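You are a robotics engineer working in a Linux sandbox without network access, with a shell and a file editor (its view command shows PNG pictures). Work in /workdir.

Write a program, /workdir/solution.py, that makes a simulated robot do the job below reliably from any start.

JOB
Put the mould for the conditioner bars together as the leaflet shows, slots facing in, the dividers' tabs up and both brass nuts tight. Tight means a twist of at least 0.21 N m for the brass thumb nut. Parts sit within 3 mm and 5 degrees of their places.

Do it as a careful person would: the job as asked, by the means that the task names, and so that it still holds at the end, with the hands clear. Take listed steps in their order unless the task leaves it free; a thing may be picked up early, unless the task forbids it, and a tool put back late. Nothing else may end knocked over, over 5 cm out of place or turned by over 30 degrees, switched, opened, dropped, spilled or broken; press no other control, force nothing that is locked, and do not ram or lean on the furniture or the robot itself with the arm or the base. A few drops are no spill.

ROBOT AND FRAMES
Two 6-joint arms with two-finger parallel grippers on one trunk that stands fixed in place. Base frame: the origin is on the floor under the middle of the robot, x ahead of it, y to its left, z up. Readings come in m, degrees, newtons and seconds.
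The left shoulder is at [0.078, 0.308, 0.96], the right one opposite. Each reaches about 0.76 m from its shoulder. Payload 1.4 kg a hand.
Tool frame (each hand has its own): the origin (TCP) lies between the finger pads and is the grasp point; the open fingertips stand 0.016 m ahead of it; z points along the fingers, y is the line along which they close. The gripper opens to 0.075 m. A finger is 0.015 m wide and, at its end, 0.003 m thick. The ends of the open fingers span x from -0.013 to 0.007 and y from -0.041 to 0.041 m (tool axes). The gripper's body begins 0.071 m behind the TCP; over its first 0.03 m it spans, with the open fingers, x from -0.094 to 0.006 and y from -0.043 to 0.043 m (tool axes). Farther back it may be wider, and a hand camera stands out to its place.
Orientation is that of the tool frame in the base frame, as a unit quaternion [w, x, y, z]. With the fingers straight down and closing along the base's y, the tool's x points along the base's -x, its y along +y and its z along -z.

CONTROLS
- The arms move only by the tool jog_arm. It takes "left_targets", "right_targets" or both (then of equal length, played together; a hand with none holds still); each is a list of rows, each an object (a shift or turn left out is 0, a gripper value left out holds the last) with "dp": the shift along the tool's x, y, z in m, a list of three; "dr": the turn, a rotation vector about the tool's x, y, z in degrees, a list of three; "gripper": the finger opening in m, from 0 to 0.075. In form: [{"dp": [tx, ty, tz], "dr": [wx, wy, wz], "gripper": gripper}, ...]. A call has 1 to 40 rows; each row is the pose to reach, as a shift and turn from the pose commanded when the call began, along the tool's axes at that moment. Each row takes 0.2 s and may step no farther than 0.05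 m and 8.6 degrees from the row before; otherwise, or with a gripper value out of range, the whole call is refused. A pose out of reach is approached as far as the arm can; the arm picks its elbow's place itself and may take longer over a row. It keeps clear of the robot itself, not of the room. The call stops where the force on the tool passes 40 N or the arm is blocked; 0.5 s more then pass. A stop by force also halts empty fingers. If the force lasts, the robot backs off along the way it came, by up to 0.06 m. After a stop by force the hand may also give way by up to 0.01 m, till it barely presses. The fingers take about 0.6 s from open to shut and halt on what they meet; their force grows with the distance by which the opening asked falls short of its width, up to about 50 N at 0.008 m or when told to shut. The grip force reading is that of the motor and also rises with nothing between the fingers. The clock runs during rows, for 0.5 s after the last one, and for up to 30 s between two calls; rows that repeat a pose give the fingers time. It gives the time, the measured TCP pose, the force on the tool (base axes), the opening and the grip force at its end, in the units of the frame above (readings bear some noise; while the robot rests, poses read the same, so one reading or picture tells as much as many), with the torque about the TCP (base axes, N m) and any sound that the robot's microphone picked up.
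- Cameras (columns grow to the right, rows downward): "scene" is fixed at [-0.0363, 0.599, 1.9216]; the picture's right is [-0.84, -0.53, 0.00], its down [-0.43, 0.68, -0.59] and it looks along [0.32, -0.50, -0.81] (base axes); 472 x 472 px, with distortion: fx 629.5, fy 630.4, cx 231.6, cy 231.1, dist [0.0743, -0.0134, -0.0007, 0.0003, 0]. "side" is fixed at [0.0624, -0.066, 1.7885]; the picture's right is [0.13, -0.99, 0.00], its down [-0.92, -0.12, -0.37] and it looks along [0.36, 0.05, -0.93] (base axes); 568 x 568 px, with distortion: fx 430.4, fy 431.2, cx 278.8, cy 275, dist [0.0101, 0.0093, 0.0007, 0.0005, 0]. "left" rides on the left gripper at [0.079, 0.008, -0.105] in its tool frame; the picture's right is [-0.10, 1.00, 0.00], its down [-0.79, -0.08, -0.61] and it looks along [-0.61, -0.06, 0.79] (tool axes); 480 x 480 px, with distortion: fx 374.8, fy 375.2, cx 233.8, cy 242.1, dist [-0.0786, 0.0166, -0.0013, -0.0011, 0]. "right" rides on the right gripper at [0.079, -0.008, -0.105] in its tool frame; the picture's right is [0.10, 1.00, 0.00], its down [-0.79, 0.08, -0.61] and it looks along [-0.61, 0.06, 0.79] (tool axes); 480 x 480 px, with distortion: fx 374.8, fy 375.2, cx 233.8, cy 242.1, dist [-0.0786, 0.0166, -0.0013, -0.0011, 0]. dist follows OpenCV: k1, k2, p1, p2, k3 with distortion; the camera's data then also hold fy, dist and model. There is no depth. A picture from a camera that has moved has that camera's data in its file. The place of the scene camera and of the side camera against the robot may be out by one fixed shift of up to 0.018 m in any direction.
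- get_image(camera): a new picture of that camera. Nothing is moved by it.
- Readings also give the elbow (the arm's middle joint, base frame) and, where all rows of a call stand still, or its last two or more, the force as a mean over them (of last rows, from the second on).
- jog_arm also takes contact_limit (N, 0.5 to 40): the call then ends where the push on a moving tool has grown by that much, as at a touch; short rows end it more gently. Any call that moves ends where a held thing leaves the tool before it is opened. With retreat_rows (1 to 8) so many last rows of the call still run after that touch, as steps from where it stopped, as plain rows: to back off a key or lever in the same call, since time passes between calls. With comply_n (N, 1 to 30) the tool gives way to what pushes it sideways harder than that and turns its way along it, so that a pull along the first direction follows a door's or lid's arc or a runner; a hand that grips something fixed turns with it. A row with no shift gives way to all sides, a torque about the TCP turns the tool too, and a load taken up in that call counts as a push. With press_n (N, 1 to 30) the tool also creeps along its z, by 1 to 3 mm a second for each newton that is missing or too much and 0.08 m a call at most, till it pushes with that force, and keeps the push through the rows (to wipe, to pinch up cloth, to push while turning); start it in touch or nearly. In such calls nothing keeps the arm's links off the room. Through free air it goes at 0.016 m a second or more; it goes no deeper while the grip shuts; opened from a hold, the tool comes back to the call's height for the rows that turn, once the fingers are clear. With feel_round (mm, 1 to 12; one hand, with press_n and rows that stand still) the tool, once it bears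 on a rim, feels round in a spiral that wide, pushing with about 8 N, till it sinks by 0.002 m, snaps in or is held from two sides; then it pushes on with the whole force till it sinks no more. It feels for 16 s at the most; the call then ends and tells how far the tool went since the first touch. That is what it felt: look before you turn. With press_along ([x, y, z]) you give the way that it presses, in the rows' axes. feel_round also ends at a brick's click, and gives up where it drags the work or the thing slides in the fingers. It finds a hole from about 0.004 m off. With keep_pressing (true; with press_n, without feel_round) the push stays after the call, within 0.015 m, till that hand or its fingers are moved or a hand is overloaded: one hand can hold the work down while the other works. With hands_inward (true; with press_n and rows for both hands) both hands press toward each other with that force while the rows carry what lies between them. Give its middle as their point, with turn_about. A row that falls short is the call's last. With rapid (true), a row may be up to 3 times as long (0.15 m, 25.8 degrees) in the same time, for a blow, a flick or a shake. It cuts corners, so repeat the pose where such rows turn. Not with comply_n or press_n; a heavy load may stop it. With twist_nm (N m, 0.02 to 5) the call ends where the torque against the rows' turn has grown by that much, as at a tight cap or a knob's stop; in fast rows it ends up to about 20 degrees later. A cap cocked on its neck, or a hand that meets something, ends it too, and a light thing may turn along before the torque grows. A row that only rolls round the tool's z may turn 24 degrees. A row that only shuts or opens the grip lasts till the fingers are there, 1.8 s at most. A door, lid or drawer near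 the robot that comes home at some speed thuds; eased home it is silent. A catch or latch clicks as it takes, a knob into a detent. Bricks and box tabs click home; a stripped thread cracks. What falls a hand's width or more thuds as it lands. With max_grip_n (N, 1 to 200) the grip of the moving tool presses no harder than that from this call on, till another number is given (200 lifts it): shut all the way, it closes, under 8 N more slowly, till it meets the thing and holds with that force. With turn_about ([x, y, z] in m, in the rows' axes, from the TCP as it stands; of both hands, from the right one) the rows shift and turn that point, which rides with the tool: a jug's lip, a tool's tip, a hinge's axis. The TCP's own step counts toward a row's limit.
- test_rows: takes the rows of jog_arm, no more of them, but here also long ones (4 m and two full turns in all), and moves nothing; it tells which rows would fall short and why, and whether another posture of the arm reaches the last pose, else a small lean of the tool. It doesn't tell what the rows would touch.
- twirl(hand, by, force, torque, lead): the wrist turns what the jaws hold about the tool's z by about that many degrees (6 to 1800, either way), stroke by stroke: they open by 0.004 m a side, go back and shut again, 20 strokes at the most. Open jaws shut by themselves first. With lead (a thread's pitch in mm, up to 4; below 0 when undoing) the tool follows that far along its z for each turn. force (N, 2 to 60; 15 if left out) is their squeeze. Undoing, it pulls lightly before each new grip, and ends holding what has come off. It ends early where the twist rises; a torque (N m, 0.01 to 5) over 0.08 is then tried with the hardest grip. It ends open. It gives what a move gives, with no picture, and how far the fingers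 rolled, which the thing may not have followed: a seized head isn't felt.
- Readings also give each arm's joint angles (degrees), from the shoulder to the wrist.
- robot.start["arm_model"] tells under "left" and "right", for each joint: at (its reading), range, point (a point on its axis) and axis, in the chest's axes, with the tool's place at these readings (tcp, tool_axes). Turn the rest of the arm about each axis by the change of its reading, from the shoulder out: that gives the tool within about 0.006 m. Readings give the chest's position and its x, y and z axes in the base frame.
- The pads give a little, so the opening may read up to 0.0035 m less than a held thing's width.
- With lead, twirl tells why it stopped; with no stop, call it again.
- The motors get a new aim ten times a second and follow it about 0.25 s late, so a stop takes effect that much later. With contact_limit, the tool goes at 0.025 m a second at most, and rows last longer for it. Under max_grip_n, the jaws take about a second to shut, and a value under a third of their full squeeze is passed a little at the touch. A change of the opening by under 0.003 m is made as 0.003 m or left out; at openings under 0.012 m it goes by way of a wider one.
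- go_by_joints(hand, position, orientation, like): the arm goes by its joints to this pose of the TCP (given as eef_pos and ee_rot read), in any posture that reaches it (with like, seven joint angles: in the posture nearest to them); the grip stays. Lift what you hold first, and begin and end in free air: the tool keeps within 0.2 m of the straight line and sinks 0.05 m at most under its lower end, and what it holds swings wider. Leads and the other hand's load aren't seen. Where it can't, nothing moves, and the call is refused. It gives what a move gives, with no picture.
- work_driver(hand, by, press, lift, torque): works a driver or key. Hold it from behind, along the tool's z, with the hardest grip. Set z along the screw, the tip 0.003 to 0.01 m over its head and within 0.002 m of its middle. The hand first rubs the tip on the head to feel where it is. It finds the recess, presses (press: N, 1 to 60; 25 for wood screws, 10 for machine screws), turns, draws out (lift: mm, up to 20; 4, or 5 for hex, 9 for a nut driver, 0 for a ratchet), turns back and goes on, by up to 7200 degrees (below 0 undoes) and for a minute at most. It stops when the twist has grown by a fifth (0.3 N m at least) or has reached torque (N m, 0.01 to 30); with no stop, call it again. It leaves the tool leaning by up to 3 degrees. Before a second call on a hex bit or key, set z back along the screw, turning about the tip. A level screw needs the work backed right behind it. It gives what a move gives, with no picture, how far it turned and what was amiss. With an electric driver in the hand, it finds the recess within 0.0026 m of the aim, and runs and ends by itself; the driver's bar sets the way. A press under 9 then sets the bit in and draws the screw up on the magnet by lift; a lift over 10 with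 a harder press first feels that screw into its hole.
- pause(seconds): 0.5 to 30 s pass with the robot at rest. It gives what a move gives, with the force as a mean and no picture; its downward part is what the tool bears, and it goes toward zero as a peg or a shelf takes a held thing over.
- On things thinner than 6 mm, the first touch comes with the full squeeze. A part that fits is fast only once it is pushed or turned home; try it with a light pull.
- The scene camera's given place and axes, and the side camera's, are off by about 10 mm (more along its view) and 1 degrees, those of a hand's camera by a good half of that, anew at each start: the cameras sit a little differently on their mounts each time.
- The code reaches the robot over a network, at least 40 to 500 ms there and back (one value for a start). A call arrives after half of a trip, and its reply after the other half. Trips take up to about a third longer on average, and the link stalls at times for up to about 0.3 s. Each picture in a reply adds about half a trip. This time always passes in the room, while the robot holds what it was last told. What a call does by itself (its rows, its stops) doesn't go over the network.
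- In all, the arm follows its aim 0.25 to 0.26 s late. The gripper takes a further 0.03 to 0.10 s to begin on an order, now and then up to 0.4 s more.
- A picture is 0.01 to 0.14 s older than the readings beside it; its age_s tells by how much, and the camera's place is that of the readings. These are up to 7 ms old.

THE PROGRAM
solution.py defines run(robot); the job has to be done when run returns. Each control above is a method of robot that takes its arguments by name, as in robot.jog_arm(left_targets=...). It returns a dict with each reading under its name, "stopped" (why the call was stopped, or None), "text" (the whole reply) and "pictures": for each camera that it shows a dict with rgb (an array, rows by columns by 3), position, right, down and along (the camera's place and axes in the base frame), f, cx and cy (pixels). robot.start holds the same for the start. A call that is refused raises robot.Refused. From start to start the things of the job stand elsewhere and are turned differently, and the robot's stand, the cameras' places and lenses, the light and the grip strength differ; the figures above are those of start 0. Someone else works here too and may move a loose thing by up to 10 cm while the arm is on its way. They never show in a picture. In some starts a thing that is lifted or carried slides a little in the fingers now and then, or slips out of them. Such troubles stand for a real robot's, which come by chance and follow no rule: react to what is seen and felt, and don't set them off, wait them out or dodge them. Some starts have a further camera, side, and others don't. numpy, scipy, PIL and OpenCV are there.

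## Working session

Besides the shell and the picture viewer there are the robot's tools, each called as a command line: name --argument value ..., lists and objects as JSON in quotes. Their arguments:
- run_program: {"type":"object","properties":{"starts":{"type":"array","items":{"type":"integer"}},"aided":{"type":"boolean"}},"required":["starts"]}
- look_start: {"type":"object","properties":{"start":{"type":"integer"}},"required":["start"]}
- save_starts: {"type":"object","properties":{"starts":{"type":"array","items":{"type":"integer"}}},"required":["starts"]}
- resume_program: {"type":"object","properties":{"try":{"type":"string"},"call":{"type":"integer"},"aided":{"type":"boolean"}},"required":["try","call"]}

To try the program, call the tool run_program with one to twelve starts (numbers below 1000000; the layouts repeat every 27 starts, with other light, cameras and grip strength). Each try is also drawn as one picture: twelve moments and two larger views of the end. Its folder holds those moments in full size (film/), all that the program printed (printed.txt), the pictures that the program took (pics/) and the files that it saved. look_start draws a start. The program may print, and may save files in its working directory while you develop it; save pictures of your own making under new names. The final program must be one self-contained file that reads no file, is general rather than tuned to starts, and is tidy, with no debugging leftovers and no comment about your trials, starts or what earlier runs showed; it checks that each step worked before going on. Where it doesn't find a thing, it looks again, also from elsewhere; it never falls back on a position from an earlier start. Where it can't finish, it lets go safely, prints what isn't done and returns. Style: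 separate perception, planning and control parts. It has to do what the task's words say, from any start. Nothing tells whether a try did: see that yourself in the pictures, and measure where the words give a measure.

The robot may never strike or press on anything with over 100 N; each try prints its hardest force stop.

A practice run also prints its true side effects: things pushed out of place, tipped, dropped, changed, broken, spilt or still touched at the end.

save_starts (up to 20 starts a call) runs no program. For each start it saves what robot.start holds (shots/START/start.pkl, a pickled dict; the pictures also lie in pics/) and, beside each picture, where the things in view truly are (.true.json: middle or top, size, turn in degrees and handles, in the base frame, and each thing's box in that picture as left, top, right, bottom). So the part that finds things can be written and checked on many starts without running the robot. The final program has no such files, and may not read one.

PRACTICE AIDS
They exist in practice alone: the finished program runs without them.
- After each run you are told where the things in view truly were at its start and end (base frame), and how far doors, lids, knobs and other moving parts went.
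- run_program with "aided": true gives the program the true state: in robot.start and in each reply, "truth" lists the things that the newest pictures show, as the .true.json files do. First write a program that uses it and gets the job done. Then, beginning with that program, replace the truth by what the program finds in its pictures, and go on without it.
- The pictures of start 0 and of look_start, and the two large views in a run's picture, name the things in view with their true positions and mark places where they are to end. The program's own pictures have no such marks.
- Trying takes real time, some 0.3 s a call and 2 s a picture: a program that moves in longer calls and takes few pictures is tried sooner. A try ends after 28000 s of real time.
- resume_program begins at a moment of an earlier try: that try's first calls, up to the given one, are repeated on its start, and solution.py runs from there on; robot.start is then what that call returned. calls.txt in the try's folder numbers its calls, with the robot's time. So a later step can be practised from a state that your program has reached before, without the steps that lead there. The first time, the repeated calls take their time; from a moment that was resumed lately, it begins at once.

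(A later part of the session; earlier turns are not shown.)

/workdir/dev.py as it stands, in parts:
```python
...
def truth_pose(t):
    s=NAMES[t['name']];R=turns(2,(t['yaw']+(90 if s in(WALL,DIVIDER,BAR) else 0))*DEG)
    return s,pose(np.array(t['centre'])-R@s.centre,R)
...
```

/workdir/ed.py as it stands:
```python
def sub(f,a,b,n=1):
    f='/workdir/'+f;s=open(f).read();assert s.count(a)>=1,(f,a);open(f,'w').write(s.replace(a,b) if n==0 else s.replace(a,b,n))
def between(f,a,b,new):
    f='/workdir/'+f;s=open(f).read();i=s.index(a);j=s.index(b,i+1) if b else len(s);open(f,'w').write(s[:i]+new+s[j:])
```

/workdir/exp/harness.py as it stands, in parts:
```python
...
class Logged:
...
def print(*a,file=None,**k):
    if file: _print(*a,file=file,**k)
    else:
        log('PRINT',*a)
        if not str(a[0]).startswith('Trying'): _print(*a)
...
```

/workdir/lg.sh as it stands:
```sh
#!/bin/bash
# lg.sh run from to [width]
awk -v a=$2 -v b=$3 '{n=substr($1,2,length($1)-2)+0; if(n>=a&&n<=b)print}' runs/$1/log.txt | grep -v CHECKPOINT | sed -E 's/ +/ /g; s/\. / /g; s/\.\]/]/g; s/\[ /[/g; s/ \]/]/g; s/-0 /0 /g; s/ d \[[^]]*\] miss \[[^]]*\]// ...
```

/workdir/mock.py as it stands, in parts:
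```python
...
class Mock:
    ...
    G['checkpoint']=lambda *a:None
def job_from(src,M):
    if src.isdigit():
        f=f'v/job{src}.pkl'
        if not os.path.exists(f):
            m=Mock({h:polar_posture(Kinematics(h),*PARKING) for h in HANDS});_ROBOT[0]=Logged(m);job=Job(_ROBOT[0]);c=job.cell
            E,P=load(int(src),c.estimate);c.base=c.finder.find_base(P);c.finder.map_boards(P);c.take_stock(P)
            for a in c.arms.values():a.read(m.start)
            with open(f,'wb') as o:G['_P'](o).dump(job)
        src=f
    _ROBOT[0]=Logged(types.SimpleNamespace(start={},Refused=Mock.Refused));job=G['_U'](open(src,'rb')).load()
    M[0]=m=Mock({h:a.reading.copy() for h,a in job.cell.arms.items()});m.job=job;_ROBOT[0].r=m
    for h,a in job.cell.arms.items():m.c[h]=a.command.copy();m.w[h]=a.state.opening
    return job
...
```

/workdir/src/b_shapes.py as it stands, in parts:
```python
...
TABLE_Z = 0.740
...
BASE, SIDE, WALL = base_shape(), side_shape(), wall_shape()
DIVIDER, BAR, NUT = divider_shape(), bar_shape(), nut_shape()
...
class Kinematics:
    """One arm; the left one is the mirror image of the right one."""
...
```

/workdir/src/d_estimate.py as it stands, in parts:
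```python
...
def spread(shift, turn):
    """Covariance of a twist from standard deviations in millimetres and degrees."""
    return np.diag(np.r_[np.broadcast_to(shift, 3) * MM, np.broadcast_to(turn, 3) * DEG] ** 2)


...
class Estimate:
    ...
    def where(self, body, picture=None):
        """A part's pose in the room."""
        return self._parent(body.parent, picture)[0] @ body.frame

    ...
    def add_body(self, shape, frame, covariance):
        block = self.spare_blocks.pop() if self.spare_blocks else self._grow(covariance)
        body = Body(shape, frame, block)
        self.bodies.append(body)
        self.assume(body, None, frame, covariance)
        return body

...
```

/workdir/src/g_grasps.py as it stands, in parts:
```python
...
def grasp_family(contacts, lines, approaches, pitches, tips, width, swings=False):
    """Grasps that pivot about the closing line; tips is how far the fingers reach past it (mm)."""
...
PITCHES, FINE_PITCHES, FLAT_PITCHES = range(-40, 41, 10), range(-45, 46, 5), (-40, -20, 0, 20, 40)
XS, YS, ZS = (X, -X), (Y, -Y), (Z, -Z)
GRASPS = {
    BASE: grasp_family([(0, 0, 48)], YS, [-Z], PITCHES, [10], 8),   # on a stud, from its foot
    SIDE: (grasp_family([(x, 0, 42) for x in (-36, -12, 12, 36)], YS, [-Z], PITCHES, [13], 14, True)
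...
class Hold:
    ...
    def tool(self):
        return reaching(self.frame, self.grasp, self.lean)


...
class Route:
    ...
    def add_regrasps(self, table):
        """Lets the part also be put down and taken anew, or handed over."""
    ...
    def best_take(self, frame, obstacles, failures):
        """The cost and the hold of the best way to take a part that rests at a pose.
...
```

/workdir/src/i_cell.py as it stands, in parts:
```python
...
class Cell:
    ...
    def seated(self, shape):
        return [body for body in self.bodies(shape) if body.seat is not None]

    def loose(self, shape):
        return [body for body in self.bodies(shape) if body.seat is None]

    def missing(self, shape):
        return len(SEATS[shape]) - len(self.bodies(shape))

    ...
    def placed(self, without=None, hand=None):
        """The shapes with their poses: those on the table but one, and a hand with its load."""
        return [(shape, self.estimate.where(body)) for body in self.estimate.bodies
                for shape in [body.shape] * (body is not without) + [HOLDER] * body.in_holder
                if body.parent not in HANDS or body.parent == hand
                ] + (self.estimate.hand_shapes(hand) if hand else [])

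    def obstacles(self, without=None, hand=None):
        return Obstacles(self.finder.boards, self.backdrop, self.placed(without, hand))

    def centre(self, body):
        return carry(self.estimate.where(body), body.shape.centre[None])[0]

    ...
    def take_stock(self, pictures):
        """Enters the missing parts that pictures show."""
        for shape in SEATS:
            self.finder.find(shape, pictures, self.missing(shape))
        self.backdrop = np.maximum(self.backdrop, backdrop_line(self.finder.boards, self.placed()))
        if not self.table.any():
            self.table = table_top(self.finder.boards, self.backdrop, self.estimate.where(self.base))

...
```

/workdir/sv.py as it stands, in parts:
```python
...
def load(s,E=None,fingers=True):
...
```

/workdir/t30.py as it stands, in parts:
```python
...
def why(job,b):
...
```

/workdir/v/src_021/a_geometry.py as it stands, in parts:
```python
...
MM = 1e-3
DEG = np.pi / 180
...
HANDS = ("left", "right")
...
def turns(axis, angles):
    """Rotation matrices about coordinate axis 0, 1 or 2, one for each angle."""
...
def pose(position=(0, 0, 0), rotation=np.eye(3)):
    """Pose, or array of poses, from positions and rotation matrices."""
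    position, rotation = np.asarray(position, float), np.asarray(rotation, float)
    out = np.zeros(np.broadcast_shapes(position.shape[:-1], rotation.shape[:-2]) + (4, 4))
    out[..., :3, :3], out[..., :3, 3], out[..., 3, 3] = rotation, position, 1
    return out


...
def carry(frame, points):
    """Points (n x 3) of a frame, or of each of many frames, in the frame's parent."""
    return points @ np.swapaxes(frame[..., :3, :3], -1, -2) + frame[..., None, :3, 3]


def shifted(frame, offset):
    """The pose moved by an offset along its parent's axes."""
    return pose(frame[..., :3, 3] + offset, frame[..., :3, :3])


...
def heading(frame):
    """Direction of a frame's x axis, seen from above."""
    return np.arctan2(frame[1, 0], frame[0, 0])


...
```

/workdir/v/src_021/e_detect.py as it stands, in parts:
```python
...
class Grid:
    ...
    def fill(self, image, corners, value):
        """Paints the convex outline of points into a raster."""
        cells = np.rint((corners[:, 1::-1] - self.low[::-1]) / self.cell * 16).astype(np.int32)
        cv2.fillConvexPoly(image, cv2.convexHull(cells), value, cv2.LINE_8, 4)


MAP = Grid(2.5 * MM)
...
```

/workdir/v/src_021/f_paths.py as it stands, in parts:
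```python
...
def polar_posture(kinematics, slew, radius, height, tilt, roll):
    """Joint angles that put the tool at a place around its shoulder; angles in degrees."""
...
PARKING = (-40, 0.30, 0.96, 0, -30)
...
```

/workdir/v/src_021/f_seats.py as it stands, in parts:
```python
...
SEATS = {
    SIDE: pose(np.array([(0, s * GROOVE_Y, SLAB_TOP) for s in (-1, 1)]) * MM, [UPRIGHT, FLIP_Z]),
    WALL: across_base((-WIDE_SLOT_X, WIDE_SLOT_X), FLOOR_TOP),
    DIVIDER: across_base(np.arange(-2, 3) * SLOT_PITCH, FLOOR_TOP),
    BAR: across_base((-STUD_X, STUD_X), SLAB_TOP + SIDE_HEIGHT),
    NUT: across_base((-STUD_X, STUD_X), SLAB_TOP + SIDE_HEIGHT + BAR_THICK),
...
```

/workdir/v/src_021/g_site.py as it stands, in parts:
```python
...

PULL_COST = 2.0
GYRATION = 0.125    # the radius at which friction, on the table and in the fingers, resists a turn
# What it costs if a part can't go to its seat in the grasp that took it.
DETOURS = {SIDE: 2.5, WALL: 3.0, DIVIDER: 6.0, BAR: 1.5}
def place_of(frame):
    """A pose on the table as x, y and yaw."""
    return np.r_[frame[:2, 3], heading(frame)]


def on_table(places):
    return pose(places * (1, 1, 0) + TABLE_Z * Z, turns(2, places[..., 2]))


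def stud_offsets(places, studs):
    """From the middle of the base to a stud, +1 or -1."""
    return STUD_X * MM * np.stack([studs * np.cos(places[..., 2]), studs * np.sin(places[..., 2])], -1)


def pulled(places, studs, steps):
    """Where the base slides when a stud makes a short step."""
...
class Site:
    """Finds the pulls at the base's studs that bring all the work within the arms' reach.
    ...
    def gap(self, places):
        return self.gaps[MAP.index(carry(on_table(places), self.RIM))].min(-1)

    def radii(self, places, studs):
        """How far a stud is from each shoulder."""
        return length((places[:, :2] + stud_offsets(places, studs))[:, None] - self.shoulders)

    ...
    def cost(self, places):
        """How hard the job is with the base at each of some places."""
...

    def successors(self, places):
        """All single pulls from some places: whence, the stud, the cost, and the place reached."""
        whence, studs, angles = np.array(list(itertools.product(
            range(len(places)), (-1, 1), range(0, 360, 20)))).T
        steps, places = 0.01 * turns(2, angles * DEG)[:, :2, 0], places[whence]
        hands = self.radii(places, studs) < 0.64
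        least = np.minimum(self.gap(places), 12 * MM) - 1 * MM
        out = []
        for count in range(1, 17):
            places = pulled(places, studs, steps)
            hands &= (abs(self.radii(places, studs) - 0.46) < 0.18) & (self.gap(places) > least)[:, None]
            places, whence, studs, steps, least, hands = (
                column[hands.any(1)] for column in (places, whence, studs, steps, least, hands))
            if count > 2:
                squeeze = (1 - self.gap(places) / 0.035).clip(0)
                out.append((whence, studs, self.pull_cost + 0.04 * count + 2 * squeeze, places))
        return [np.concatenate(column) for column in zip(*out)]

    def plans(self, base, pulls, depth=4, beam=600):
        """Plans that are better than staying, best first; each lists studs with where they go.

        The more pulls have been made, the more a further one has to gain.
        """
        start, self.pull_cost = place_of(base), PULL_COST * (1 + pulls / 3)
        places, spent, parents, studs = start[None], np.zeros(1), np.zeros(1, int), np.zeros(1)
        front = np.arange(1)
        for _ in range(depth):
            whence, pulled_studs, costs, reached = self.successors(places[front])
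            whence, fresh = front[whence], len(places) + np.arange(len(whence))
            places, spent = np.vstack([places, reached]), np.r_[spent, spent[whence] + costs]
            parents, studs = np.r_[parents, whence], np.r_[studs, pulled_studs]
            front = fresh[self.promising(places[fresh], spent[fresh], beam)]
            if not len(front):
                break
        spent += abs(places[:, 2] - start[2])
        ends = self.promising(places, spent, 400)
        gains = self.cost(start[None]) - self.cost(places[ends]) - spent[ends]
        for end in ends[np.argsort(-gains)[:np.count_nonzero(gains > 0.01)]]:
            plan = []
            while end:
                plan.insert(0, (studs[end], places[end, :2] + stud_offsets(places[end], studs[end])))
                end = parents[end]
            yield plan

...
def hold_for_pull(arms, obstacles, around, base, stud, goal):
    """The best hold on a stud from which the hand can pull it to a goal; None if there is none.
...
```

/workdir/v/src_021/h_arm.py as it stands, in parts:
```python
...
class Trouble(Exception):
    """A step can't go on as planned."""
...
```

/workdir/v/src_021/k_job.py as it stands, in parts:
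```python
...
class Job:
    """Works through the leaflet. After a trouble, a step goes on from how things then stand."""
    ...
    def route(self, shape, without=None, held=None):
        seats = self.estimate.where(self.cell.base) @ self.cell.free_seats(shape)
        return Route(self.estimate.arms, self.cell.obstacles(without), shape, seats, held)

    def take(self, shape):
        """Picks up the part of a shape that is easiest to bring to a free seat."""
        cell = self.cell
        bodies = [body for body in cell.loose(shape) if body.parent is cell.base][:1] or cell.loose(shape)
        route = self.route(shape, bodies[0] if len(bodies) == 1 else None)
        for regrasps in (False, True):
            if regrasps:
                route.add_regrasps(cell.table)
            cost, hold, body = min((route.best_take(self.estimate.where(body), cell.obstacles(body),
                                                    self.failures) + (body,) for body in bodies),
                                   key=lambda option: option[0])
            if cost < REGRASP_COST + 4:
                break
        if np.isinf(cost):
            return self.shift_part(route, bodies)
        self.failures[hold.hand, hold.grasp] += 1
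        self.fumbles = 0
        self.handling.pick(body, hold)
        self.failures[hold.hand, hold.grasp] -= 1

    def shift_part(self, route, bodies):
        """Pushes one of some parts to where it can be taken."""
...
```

```bash
cd /workdir && python3 - <<'E'
from ed import *
sub('src/g_grasps.py','BASE: grasp_family([(0, 0, 48)], YS, [-Z], PITCHES, [10], 8),   # on a stud, from its foot','BASE: grasp_family([(0, 0, 48)], YS, [-Z], [*PITCHES, -54, -47, 47, 54], [10], 8),  # about a stud')
sub('src/g_site.py','        hands = self.radii(places, studs) < 0.64\n','''        hands = self.radii(places, studs) < PULL_REACH[1]
        stretch = 40 * (self.radii(places, studs).min(1) - 0.63).clip(0)
''')
sub('src/g_site.py','''            hands &= (abs(self.radii(places, studs) - 0.46) < 0.18) & (self.gap(places) > least)[:, None]
            places, whence, studs, steps, least, hands = (
                column[hands.any(1)] for column in (places, whence, studs, steps, least, hands))
''','''            radii = self.radii(places, studs)
            hands &= (PULL_REACH[0] < radii) & (radii < PULL_REACH[1]) & (self.gap(places) > least)[:, None]
            places, whence, studs, steps, least, hands, stretch = (
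                column[hands.any(1)] for column in (places, whence, studs, steps, least, hands, stretch))
''')
sub('src/g_site.py','self.pull_cost + 0.04 * count + 2 * squeeze, places))','pull_cost + 0.04 * count + 2 * squeeze + stretch, places))')
sub('src/g_site.py','def successors(self, places):','def successors(self, places, pull_cost):')
sub('src/g_site.py','start, self.pull_cost = place_of(base), PULL_COST * (1 + pulls / 3)','start, pull_cost = place_of(base), PULL_COST * (1 + pulls / 3)')
sub('src/g_site.py','self.successors(places[front])','self.successors(places[front], pull_cost)')
sub('src/g_site.py','PULL_COST = 2.0\n','PULL_COST = 2.0\nPULL_REACH = 0.28, 0.68     # of a stud from the shoulder\n')
E
cat > t53b.py <<'E'
from t30 import *
import sys
job=job_from(sys.argv[1],[0]);c=job.cell;arms=c.estimate.arms
parts=[(sh,c.estimate.where(b),c.obstacles(b)) for sh in SEATS for b in c.loose(sh)]
site=Site(arms,parts,c.obstacles(c.base),c.table);B=c.estimate.where(c.base);p=place_of(B)
print(p/(MM,MM,DEG),'cost',site.cost(p[None]))
plans=list(itertools.islice(site.plans(B,job.pulls),8))
for pl in plans:
    q=p.copy();hh=[]
    for s,g in pl:
        hh.append(hold_for_pull(arms,c.obstacles(c.base),c.obstacles(c.base),on_table(q),s,g))
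        d=g-(q[:2]+stud_offsets(q,s))
        for _ in range(10):q=pulled(q,np.array(s),d/10)
    print([(int(s),(g/MM).round().tolist()) for s,g in pl],(q/(MM,MM,DEG)).round(),site.cost(q[None]).round(),[h and round(np.arccos(-h.tool[2,2])/DEG) for h in hh])
E
python3 t53b.py runs/021_start7/ck52.pkl; python3 t53b.py runs/021_start7/ck65.pkl; cat dev.py | head -40; cat sv.py; sed -n '/def map_boards/,$p' src/e_detect.py | head -80
```

```text
[ 611.6  -108.54   26.14] cost [235.92]
[(-1, [499.0, -189.0]), (1, [646.0, -31.0]), (-1, [555.0, -195.0]), (1, [527.0, -23.0])] [ 520. -125.   86.] [29.] [20, 47, 20, 54]
[(-1, [499.0, -189.0]), (1, [646.0, -31.0]), (-1, [555.0, -195.0]), (1, [537.0, -23.0])] [ 526. -125.   84.] [31.] [20, 47, 20, 54]
[(-1, [499.0, -189.0]), (1, [646.0, -31.0]), (-1, [555.0, -195.0]), (1, [557.0, -23.0])] [ 539. -124.   80.] [33.] [20, 47, 20, 54]
[(-1, [499.0, -189.0]), (1, [646.0, -31.0]), (-1, [555.0, -195.0]), (1, [567.0, -23.0])] [ 545. -123.   77.] [33.] [20, 47, 20, 54]
[(-1, [491.0, -144.0]), (1, [678.0, -39.0]), (-1, [531.0, -196.0]), (1, [586.0, -20.0])] [ 542. -113.   65.] [35.] [20, 54, 20, 54]
[(-1, [481.0, -122.0]), (1, [701.0, -192.0]), (-1, [516.0, -59.0]), (1, [644.0, -208.0])] [ 572. -134.  -45.] [38.] [20, 54, 20, 47]
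[(-1, [474.0, -76.0]), (1, [703.0, -191.0]), (-1, [529.0, -84.0]), (1, [651.0, -207.0])] [ 573. -139.  -41.] [38.] [20, 54, 30, 54]
[(-1, [499.0, -189.0]), (1, [646.0, -31.0]), (-1, [513.0, -201.0]), (1, [597.0, -24.0])] [ 548. -115.   62.] [38.] [20, 47, 10, 47]
[567.74 -55.84  -1.91] cost [136.99]
[(1, [690.0, -168.0]), (-1, [556.0, -37.0]), (1, [574.0, -219.0]), (1, [514.0, -219.0])] [ 504. -116.  -85.] [18.] [54, 40, 54, 20]
[(1, [690.0, -168.0]), (-1, [556.0, -37.0]), (1, [574.0, -219.0]), (1, [524.0, -219.0])] [ 510. -117.  -82.] [18.] [54, 40, 54, 20]
[(1, [693.0, -187.0]), (-1, [547.0, -29.0]), (1, [642.0, -217.0]), (1, [502.0, -217.0])] [ 500. -114.  -89.] [21.] [54, 30, 47, 40]
[(1, [693.0, -187.0]), (-1, [573.0, -38.0]), (1, [633.0, -216.0]), (1, [513.0, -216.0])] [ 514. -113.  -91.] [28.] [54, 40, 54, 30]
[(1, [693.0, -187.0]), (-1, [573.0, -38.0]), (1, [614.0, -223.0]), (1, [504.0, -223.0])] [ 510. -120.  -94.] [28.] [54, 40, 54, 30]
[(1, [693.0, -187.0]), (-1, [573.0, -38.0]), (1, [633.0, -216.0]), (1, [533.0, -216.0])] [ 526. -114.  -87.] [29.] [54, 40, 54, 30]
[(1, [697.0, -207.0]), (-1, [562.0, -29.0]), (1, [592.0, -223.0]), (1, [502.0, -223.0])] [ 509. -121.  -94.] [28.] [54, 40, 47, 30]
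[(1, [693.0, -187.0]), (-1, [507.0, -60.0]), (1, [640.0, -206.0])] [ 567. -134.  -44.] [37.] [54, 20, 47]
from lib import *
def draw(pic,placed,scale=2,others=None,col=(0,255,0),g=0.75):
    im=(255*(pic.rgb[...,::-1]/255)**g).astype('u1');im=cv2.resize(im,None,fx=scale,fy=scale,interpolation=cv2.INTER_CUBIC)
    for i,(s,f) in enumerate(placed):
        o=trace(pic,s,f,[p for j,p in enumerate(placed) if j!=i],most=500)
        for u,w in zip(o.pixels,o.inward):
            cv2.circle(im,tuple(np.rint(((u+.5)*scale-.5)*16).astype(int)),12,(0,255,0) if w else (255,255,0),-1,cv2.LINE_AA,4)
    return im
def show(E,pic,scale=2): return draw(pic,E.scenery(pic),scale)
NAMES={'mould base':BASE,'slotted side':SIDE,'end wall':WALL,'pink divider':DIVIDER,'clamp bar':BAR,'brass thumb nut':NUT}
def truth_pose(t):
    s=NAMES[t['name']];R=turns(2,(t['yaw']+(90 if s in(WALL,DIVIDER,BAR) else 0))*DEG)
    return s,pose(np.array(t['centre'])-R@s.centre,R)
def fs(f): return 'None' if f is None else 'n%3d e%.2f col%.2f con%.2f s%.1f'%(f.count,f.edges,f.colour,f.contrast,f.surprise)
def arm_str(E,h):
    a=E.arms[h];d=twist_between(nominal_eye(h),a.eye)
    return '%s off %s flex %s stand %s eye %s %s'%(h[0],E.values[a.offsets]/DEG,E.values[a.flex][1:]/DEG,E.values[a.stand]/MM,(d[:3]/MM).round(1),d[3:]/DEG)
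def classes(p):
    m=p.materials
    return sum(m[k][...,None]*np.array(v) for k,v in dict(pink=(200,100,255),green=(0,255,0),brass=(0,255,255),brown=(0,0,255),board=(0,70,100),dark=(255,0,0),granite=(255,255,255)).items()).clip(0,255).astype('u1')
from dev import *
SS=[3,5,8,10,12,13,14,17,18,20,25,26]
def truths(s):
    return [t for t in json.load(open(f'shots/{s}/pics/000_scene.true.json'))['things'] if t['name'] in NAMES]
def load(s,E=None,fingers=True):
    M,PP=pickle.load(open(f'runs/008_start{s}/x.pkl','rb'));E=E or Estimate();P=[]
    for h in HANDS:
        if E.arms[h].joints is None: E.note_joints(h,polar_posture(Kinematics(h),*PARKING))
    for p in PP:
        h=p[0];E.note_joints(h,p[5]);E.arms[h].lag=p[3];E.arms[h].opening=p[1];P.append(E.add_picture(h,p[4]['pictures'][h]))
        if fingers and sum(q.hand==h for q in P) in(1,2,5,9):
            f=E.fit_fingers(P[-1])
            if f.edges>.7:E.accept(P[-1],None,f)
    return E,P
def report(E,T,full=False):
    used=set();bad=0;out=[]
    for b in E.bodies:
        F=E.where(b);c=carry(F,b.shape.centre[None])[0];ts=[t for t in T if NAMES[t['name']] is b.shape]
        if not ts: continue
        t=min(ts,key=lambda t:length(c-t['centre']));used.add(id(t));d=(c-t['centre'])/MM;tilt=np.arccos(F[2,2])/DEG
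        dy=wrap(heading(F)-heading(truth_pose(t)[1]),np.pi)/DEG*(b.shape is not NUT);out.append(d)
        if full or b.shape is BASE or length(d-out[0])>7 or abs(tilt-t['tilt'])>8 or abs(dy)>4 or getattr(b,'merit',1)<.45: print('  %-9s m%.2f'%(b.shape.name,getattr(b,'merit',0)),d.round(1),'yaw %.1f'%dy,'tilt %.0f/%d'%(tilt,t['tilt']))
    m=[(t['name'],t['centre'],t['tilt']) for t in T if id(t) not in used]
    if m:print('  missing',m)
    return np.array(out)
    def map_boards(self, pictures):
        """Notes where the wooden boards lie; parts are looked for on and around them."""
        sums = Evidence(self.estimate, pictures, "board").sums(BOARD_Z)
        wood = ((sums[..., 0] - 0.4 * sums[..., 1]) / (sums[..., 1] + 0.3)).astype(np.float32)
        offsets = (np.stack(np.indices((181, 181)), -1) - 90) * MAP.cell
        boards = np.zeros(MAP.shape, np.uint8)
        for _ in range(2):
            matches = []
            for rotation in turns(2, np.arange(0, 180, 1.5) * DEG)[:, :2, :2]:
                depth = (BOARD_SIZE / 2 - abs(offsets @ rotation)).min(-1)
                kernel = 2 * above(depth, 0, MAP.cell) - above(depth, -8 * MM, MAP.cell)
                match = cv2.filter2D(wood * (1 - boards), -1, kernel.astype(np.float32),
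                                     borderType=cv2.BORDER_CONSTANT)
                matches.append((match.max(), MAP.points.reshape(-1, 2)[match.argmax()], rotation))
            score, centre, rotation = max(matches, key=lambda match: match[0])
            if score * MAP.cell ** 2 > 0.08 * BOARD_SIZE.prod():
                signs = np.array(list(itertools.product((-0.5, 0.5), repeat=2)))
                MAP.fill(boards, centre + signs * BOARD_SIZE @ rotation.T, 1)
        self.boards = boards > 0
        if boards.any():
            MAP.fill(boards, MAP.points[self.boards], 1)
            distance = cv2.distanceTransform(1 - boards, cv2.DIST_L2, 3) * MAP.cell
            self.likely = above(-distance, -0.17, 0.05).astype(np.float32)

    def support(self, shape, rotation, centre):
        """The level that a shape's middle rests over, and whether it may straddle an edge."""
        points = carry(resting(shape, rotation, centre, 0), shape.skin)
        share = self.boards[MAP.index(points)].mean()
        return TABLE_Z + (BOARD_Z - TABLE_Z) * above(share, 0.45, 0.25), 0.01 < share < 0.99

    def best_views(self, body, pictures, count):
        """The pictures that show the most of a part."""
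        def size(picture):
            frame = self.estimate.relative(picture, body)[0]
            points = carry(frame, body.shape.skin[::len(body.shape.skin) // 60])
            points = points[picture.shows(picture.project(points))]
            clear = cast(self.estimate.scenery(picture, body), unit(points))[0] > length(points)
            return (1 / length(points[clear])).sum()

        sizes = np.array([size(picture) for picture in pictures])
        return [pictures[k] for k in np.argsort(-sizes)[:count] if sizes[k] > 0.2 * sizes.max()]

    def confirm(self, body, pictures):
        """Takes a part's convincing fits into the estimate; gives the mean merit of all fits."""
        merits, weights = [0.0], [5.0]
        for picture in pictures:
            fit = self.estimate.fit(picture, body, attempts=2 if body.shape.radius > 0.1 else 1)
            if convincing(fit):
                self.estimate.accept(picture, body, fit)
            if fit:
                merits.append(max(merit(fit), 0))
                weights.append(np.sqrt(fit.count) * 4)
        return np.average(merits, weights=weights)

    def best_pose(self, body, guesses, pictures):
        """Tries (pose, covariance) guesses for a part; gives the best one's merit and its guess."""
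        saved = self.estimate.snapshot()
        merits = np.zeros(len(guesses))
        alive = range(len(guesses))
        for views, survivors in ((1, 6), (4, 1))[len(guesses) <= 6:]:
            self.estimate.assume(body, None, *guesses[alive[0]])
            chosen = self.best_views(body, pictures, views)
            for k in alive:
                self.estimate.assume(body, None, *guesses[k])
                merits[k] = self.confirm(body, chosen) - 0.01 * (k > 0)
                self.estimate.restore(saved)
            alive = sorted(alive, key=lambda k: -merits[k])[:survivors]
        return merits[alive[0]], guesses[alive[0]]

    def guesses(self, shape, rotations, centre, yaw):
        """Poses, with their covariances, for a shape that rests about there."""
        out = []
        for rotation in rotations:
            rotation = turns(2, yaw) @ rotation
            level, straddles = self.support(shape, rotation, centre)
            if shape is BASE:
                level, covariance = TABLE_Z, spread((25, 25, 0.3), (0.05, 0.05, 4))
            elif shape is NUT:
                lying = abs(rotation[2, 2]) < 0.9
                lean = 9 if straddles else 4 if lying else 2
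```

```bash
cd /workdir && python3 - <<'E'
from ed import *
sub('mock.py',"def job_from(src,M):\n","""def from_truth(s):
    m=Mock({h:polar_posture(Kinematics(h),*PARKING) for h in HANDS});_ROBOT[0]=Logged(m);job=Job(_ROBOT[0]);c=job.cell;E=c.estimate;T=[]
    for cam in('scene','side','left','right'):
        f=f'shots/{s}/pics/000_{cam}.true.json'
        if os.path.exists(f): T+=[t for t in json.load(open(f))['things'] if 'centre' in t and not any(t['name']==u['name'] and t['centre']==u['centre'] for u in T)]
    B=np.zeros(MAP.shape,np.uint8);rng=np.random.default_rng(s)
    for t in T:
        if t['name']=='parts board': MAP.fill(B,np.array(t['centre'][:2])+np.array(list(itertools.product((-.5,.5),repeat=2)))*t['size'][:2]@turns(2,t['yaw']*DEG)[:2,:2].T,1)
        if t['name'] in NAMES:
            sh,F=truth_pose(t);R=F[:3,:3]
            if t['tilt']>30: R=R@(turns(0,np.pi/2*(1-2*(s%2))) if sh is SIDE else turns(0,t['tilt']*DEG))
            b=E.add_body(sh,pose(np.array(t['centre'])-R@sh.centre,R),spread(1,1));b.in_holder=sh is DIVIDER
            if sh is BASE: c.base=b;b.frame[2,3]=TABLE_Z
    c.finder.boards=B>0;c.finder.find=lambda *a:None;c.take_stock([]);del c.finder.find
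    assert not any(map(c.missing,SEATS)),[(k.name,c.missing(k)) for k in SEATS]
    with open(f'v/truth{s}.pkl','wb') as o:G['_P'](o).dump(job)
    return f'v/truth{s}.pkl'
def job_from(src,M):
    if src[0]=='t': src=from_truth(int(src[1:]))
""")
sub('src/k_job.py','''        if np.isinf(cost):
            return self.shift_part(route, bodies)
''','''        if np.isinf(route.remaining).all():
            self.site = None
            raise Trouble(f"the place of the {shape.name} is out of reach")
        if np.isinf(cost):
            return self.shift_part(route, bodies)
''')
E
cat > t54.py <<'E'
from t30 import *
job=job_from('runs/021_start13/ck113.pkl',[0]);c=job.cell
for b in c.estimate.bodies: print(b.shape.name,(c.centre(b)/MM).round(),round(heading(c.estimate.where(b))/DEG),c.estimate.where(b)[2,:3].round(1))
b=c.loose(SIDE)[0];why(job,b)
im=np.dstack([c.table*0,c.table,c.finder.boards]).astype('u1')*120
for sh,F in c.placed(): MAP.fill(im,carry(F,sh.corners),(255,255,255))
cv2.imwrite('v/a.png',cv2.resize(im[::-1,::-1],None,fx=2,fy=2,interpolation=cv2.INTER_NEAREST))
r=job.route(SIDE,b);r.add_regrasps(c.table);obs=c.obstacles(b);F=c.estimate.where(b)
print('finite remaining',[(h,(g.contact/MM).round().tolist(),round(x,1)) for (h,g),x in zip(r.seated.states,r.remaining) if np.isfinite(x) and g.width>.05])
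for dx in np.arange(0,-.2,-.02):
    G=shifted(F,dx*X);print(round(c.centre(b)[0]+dx,3),r.best_take(G,c.obstacles(b),job.failures)[0],r.best_take(G,None,job.failures)[0])
E
python3 t54.py; ./lg.sh 021_start13 95 105 200
```

```text
base [ 446. -138.  788.] -3 [-0. -0.  1.]
side [ 447. -101.  788.] 177 [0. 0. 1.]
end wall [ 518. -318.  772.] 13 [ 0. -0.  1.]
end wall [ 534. -387.  771.] 13 [ 0. -0.  1.]
divider [ 390. -410.  784.] 13 [-0. -0.  1.]
divider [ 367. -312.  784.] 13 [ 0. -0.  1.]
divider [ 379. -361.  784.] 13 [ 0. -0.  1.]
divider [ 414. -509.  783.] 13 [-0. -0.  1.]
divider [ 402. -460.  784.] 13 [-0. -0.  1.]
clamp bar [348. 251. 756.] -3 [-0.  0.  1.]
clamp bar [397. 332. 758.] 170 [0. 0. 1.]
nut [512. 136. 757.] -1 [-0. -0.  1.]
nut [347.  84. 749.] 1 [-0.  0.  1.]
side [574. 196. 755.] 91 [ 0.   1.  -0.2]
side [0.57 0.2  0.75] 0
finite remaining [('left', [-30.0, 0.0, 28.0], np.float64(9.4)), ('left', [-30.0, 0.0, 28.0], np.float64(9.4)), ('left', [-30.0, 0.0, 28.0], np.float64(9.5)), ('left', [-30.0, 0.0, 28.0], np.float64(15.5)), ('left', [-30.0, 0.0, 28.0], np.float64(7.2)), ('left', [-30.0, 0.0, 28.0], np.float64(6.3)), ('left', [-30.0, 0.0, 28.0], np.float64(5.8)), ('left', [-30.0, 0.0, 28.0], np.float64(5.8)), ('left', [-30.0, 0.0, 28.0], np.float64(6.1)), ('left', [-30.0, 0.0, 28.0], np.float64(6.7)), ('left', [-30.0, 0.0, 28.0], np.float64(5.9)), ('left', [-30.0, 0.0, 28.0], np.float64(6.9)), ('left', [-30.0, 0.0, 28.0], np.float64(9.2)), ('left', [-30.0, 0.0, 28.0], np.float64(9.2)), ('left', [-30.0, 0.0, 28.0], np.float64(5.5)), ('left', [-30.0, 0.0, 28.0], np.float64(5.5)), ('left', [-30.0, 0.0, 28.0], np.float64(5.9)), ('left', [0.0, 0.0, 28.0], np.float64(9.8)), ('left', [0.0, 0.0, 28.0], np.float64(10.2)), ('left', [0.0, 0.0, 28.0], np.float64(9.5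)), ('left', [0.0, 0.0, 28.0], np.float64(9.7)), ('left', [0.0, 0.0, 28.0], np.float64(13.1)), ('left', [0.0, 0.0, 28.0], np.float64(6.8)), ('left', [0.0, 0.0, 28.0], np.float64(6.2)), ('left', [0.0, 0.0, 28.0], np.float64(6.5)), ('left', [0.0, 0.0, 28.0], np.float64(14.7)), ('left', [0.0, 0.0, 28.0], np.float64(6.6)), ('left', [0.0, 0.0, 28.0], np.float64(7.2)), ('left', [0.0, 0.0, 28.0], np.float64(6.8)), ('left', [0.0, 0.0, 28.0], np.float64(9.6)), ('left', [0.0, 0.0, 28.0], np.float64(9.6)), ('left', [0.0, 0.0, 28.0], np.float64(5.8)), ('left', [0.0, 0.0, 28.0], np.float64(6.5)), ('left', [0.0, 0.0, 28.0], np.float64(6.2)), ('left', [0.0, 0.0, 28.0], np.float64(6.1)), ('left', [0.0, 0.0, 28.0], np.float64(6.1)), ('left', [30.0, 0.0, 28.0], np.float64(10.3)), ('left', [30.0, 0.0, 28.0], np.float64(9.9)), ('left', [30.0, 0.0, 28.0], np.float64(6.5)), ('left', [30.0, 0.0, 28.0], np.float64(6.7)), ('left', [30.0, 0.0, 28.0], np.float64(9.4)), ('left', [30.0, 0.0, 28.0], np.float64(6.0)), ('left', [30.0, 0.0, 28.0], np.float64(6.0)), ('left', [30.0, 0.0, 28.0], np.float64(6.0)), ('left', [30.0, 0.0, 28.0], np.float64(5.8)), ('left', [30.0, 0.0, 28.0], np.float64(6.2)), ('left', [30.0, 0.0, 28.0], np.float64(6.5)), ('left', [30.0, 0.0, 28.0], np.float64(6.5)), ('left', [30.0, 0.0, 28.0], np.float64(5.6)), ('left', [30.0, 0.0, 28.0], np.float64(5.6)), ('left', [30.0, 0.0, 28.0], np.float64(5.7)), ('left', [30.0, 0.0, 28.0], np.float64(5.8)), ('right', [-30.0, 0.0, 28.0], np.float64(8.6)), ('right', [-30.0, 0.0, 28.0], np.float64(8.7)), ('right', [-30.0, 0.0, 28.0], np.float64(9.1)), ('right', [-30.0, 0.0, 28.0], np.float64(9.4)), ('right', [-30.0, 0.0, 28.0], np.float64(8.8)), ('right', [-30.0, 0.0, 28.0], np.float64(8.9)), ('right', [-30.0, 0.0, 28.0], np.float64(8.9)), ('right',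 [-30.0, 0.0, 28.0], np.float64(9.0)), ('right', [-30.0, 0.0, 28.0], np.float64(10.4)), ('right', [-30.0, 0.0, 28.0], np.float64(9.4)), ('right', [-30.0, 0.0, 28.0], np.float64(9.1)), ('right', [-30.0, 0.0, 28.0], np.float64(8.8)), ('right', [-30.0, 0.0, 28.0], np.float64(9.0)), ('right', [-30.0, 0.0, 28.0], np.float64(11.3)), ('right', [-30.0, 0.0, 28.0], np.float64(9.4)), ('right', [-30.0, 0.0, 28.0], np.float64(9.3)), ('right', [-30.0, 0.0, 28.0], np.float64(10.6)), ('right', [0.0, 0.0, 28.0], np.float64(9.0)), ('right', [0.0, 0.0, 28.0], np.float64(9.1)), ('right', [0.0, 0.0, 28.0], np.float64(6.5)), ('right', [0.0, 0.0, 28.0], np.float64(6.7)), ('right', [0.0, 0.0, 28.0], np.float64(6.8)), ('right', [0.0, 0.0, 28.0], np.float64(6.9)), ('right', [0.0, 0.0, 28.0], np.float64(9.5)), ('right', [0.0, 0.0, 28.0], np.float64(9.5)), ('right', [0.0, 0.0, 28.0], np.float64(9.3)), ('right', [0.0, 0.0, 28.0], np.float64(9.3)), ('right', [0.0, 0.0, 28.0], np.float64(12.2)), ('right', [0.0, 0.0, 28.0], np.float64(7.5)), ('right', [0.0, 0.0, 28.0], np.float64(9.8)), ('right', [0.0, 0.0, 28.0], np.float64(9.3)), ('right', [0.0, 0.0, 28.0], np.float64(9.4)), ('right', [0.0, 0.0, 28.0], np.float64(11.9)), ('right', [0.0, 0.0, 28.0], np.float64(10.1)), ('right', [0.0, 0.0, 28.0], np.float64(9.5)), ('right', [30.0, 0.0, 28.0], np.float64(9.0)), ('right', [30.0, 0.0, 28.0], np.float64(5.9)), ('right', [30.0, 0.0, 28.0], np.float64(6.0)), ('right', [30.0, 0.0, 28.0], np.float64(6.3)), ('right', [30.0, 0.0, 28.0], np.float64(6.4)), ('right', [30.0, 0.0, 28.0], np.float64(8.7)), ('right', [30.0, 0.0, 28.0], np.float64(8.9)), ('right', [30.0, 0.0, 28.0], np.float64(9.0)), ('right', [30.0, 0.0, 28.0], np.float64(14.8)), ('right', [30.0, 0.0, 28.0], np.float64(9.7)), ('right', [30.0, 0.0, 28.0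], np.float64(6.5)), ('right', [30.0, 0.0, 28.0], np.float64(12.1)), ('right', [30.0, 0.0, 28.0], np.float64(15.1)), ('right', [30.0, 0.0, 28.0], np.float64(9.3)), ('right', [30.0, 0.0, 28.0], np.float64(9.3)), ('right', [30.0, 0.0, 28.0], np.float64(9.2))]
0.574 inf inf
0.554 inf inf
0.534 inf inf
0.514 inf 6.5047183022704855
0.494 inf 6.34143613564677
0.474 inf 6.287587332368219
0.454 inf 6.2713164379328425
0.434 inf 6.274465307719564
0.414 inf 6.278005121356064
0.394 inf 6.282012424932794
[95] LOOK_ROUND t=212 [447 -102 788]
[95] sight base True n222 e0.88 col0.81 con0.34 s1.9 shift [1 -0.6 0.8] [-0.1 0 -0.2] est-true [0.5 -1.2 0.9] yaw 0.3 tilt 0/0
[95] sight side True n155 e0.96 col0.96 con0.69 s1.2 shift [-1.1 0.1 1.1] [-0.2 0.2 -0.1] est-true [-1.8 -0.6 1] yaw 0.2 tilt 0/0
[95] TAKE t=212 
[95] PUSH t=212 side left c[-31 0 7] tilt 40 lean 0 open 60 at [644 203 740] by [-50 -6 0]
[96] follow l [1.1 3.9 2.3] [-0.1 0 0.3] F [-3.0, 0.8, -0.1] w 0.0598
[97] sight side True n239 e0.88 col0.95 con0.61 s2.5 shift [-0.9 -4 -0.7] [-0.3 0.4 -0.2] est-true [-1.5 -0.6 0.6] yaw 0.3 tilt 95/95
[98] follow l [1.2 -1.5 3.1] [-0.1 -0.5 -0.1] F [-2.9, 1.0, -0.1] w 0.0598
[99] follow l [0 -1.3 0.5] [0.3 -0.1 0.1] F [-1.8, -0.9, 0.0] w 0.0598
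[100] follow l [0.2 -0.2 0.3] [0.2 -0.1 0.1] F [-3.3, 1.5, 0.9] w 0.0598
[101] follow l [0.5 0.3 0.3] [0 -0.1 0] F [-1.5, 0.9, 0.1] w 0.0598
[101] settle [-1.2 1.5 -3.1] [0.1 0.5 0.1] -> [2 -0.5 -1.1] [1 -0.6 0.1] 1.2
[102] follow l [-2.3 -2.4 -4] [-0.1 0.8 -0.4] F [6.2, -1.7, -0.7] w 0.0598
[103] follow l [-1.4 -1.8 -2.7] [0.2 0.6 -0.1] F [6.0, -0.5, -1.0] w 0.0598
[104] follow l [2.2 -1.3 3.7] [-0.3 -0.7 -0.1] F [-1.4, 0.6, -0.1] w 0.0598
[105] follow l [0.8 0.7 -2.8] [-0.2 0.1 -0] F [0.7, 0.3, -1.2] w 0.0598
[105] SEARCH t=244 side
[105] LOOK_ROUND t=244 [565 193 748]
```

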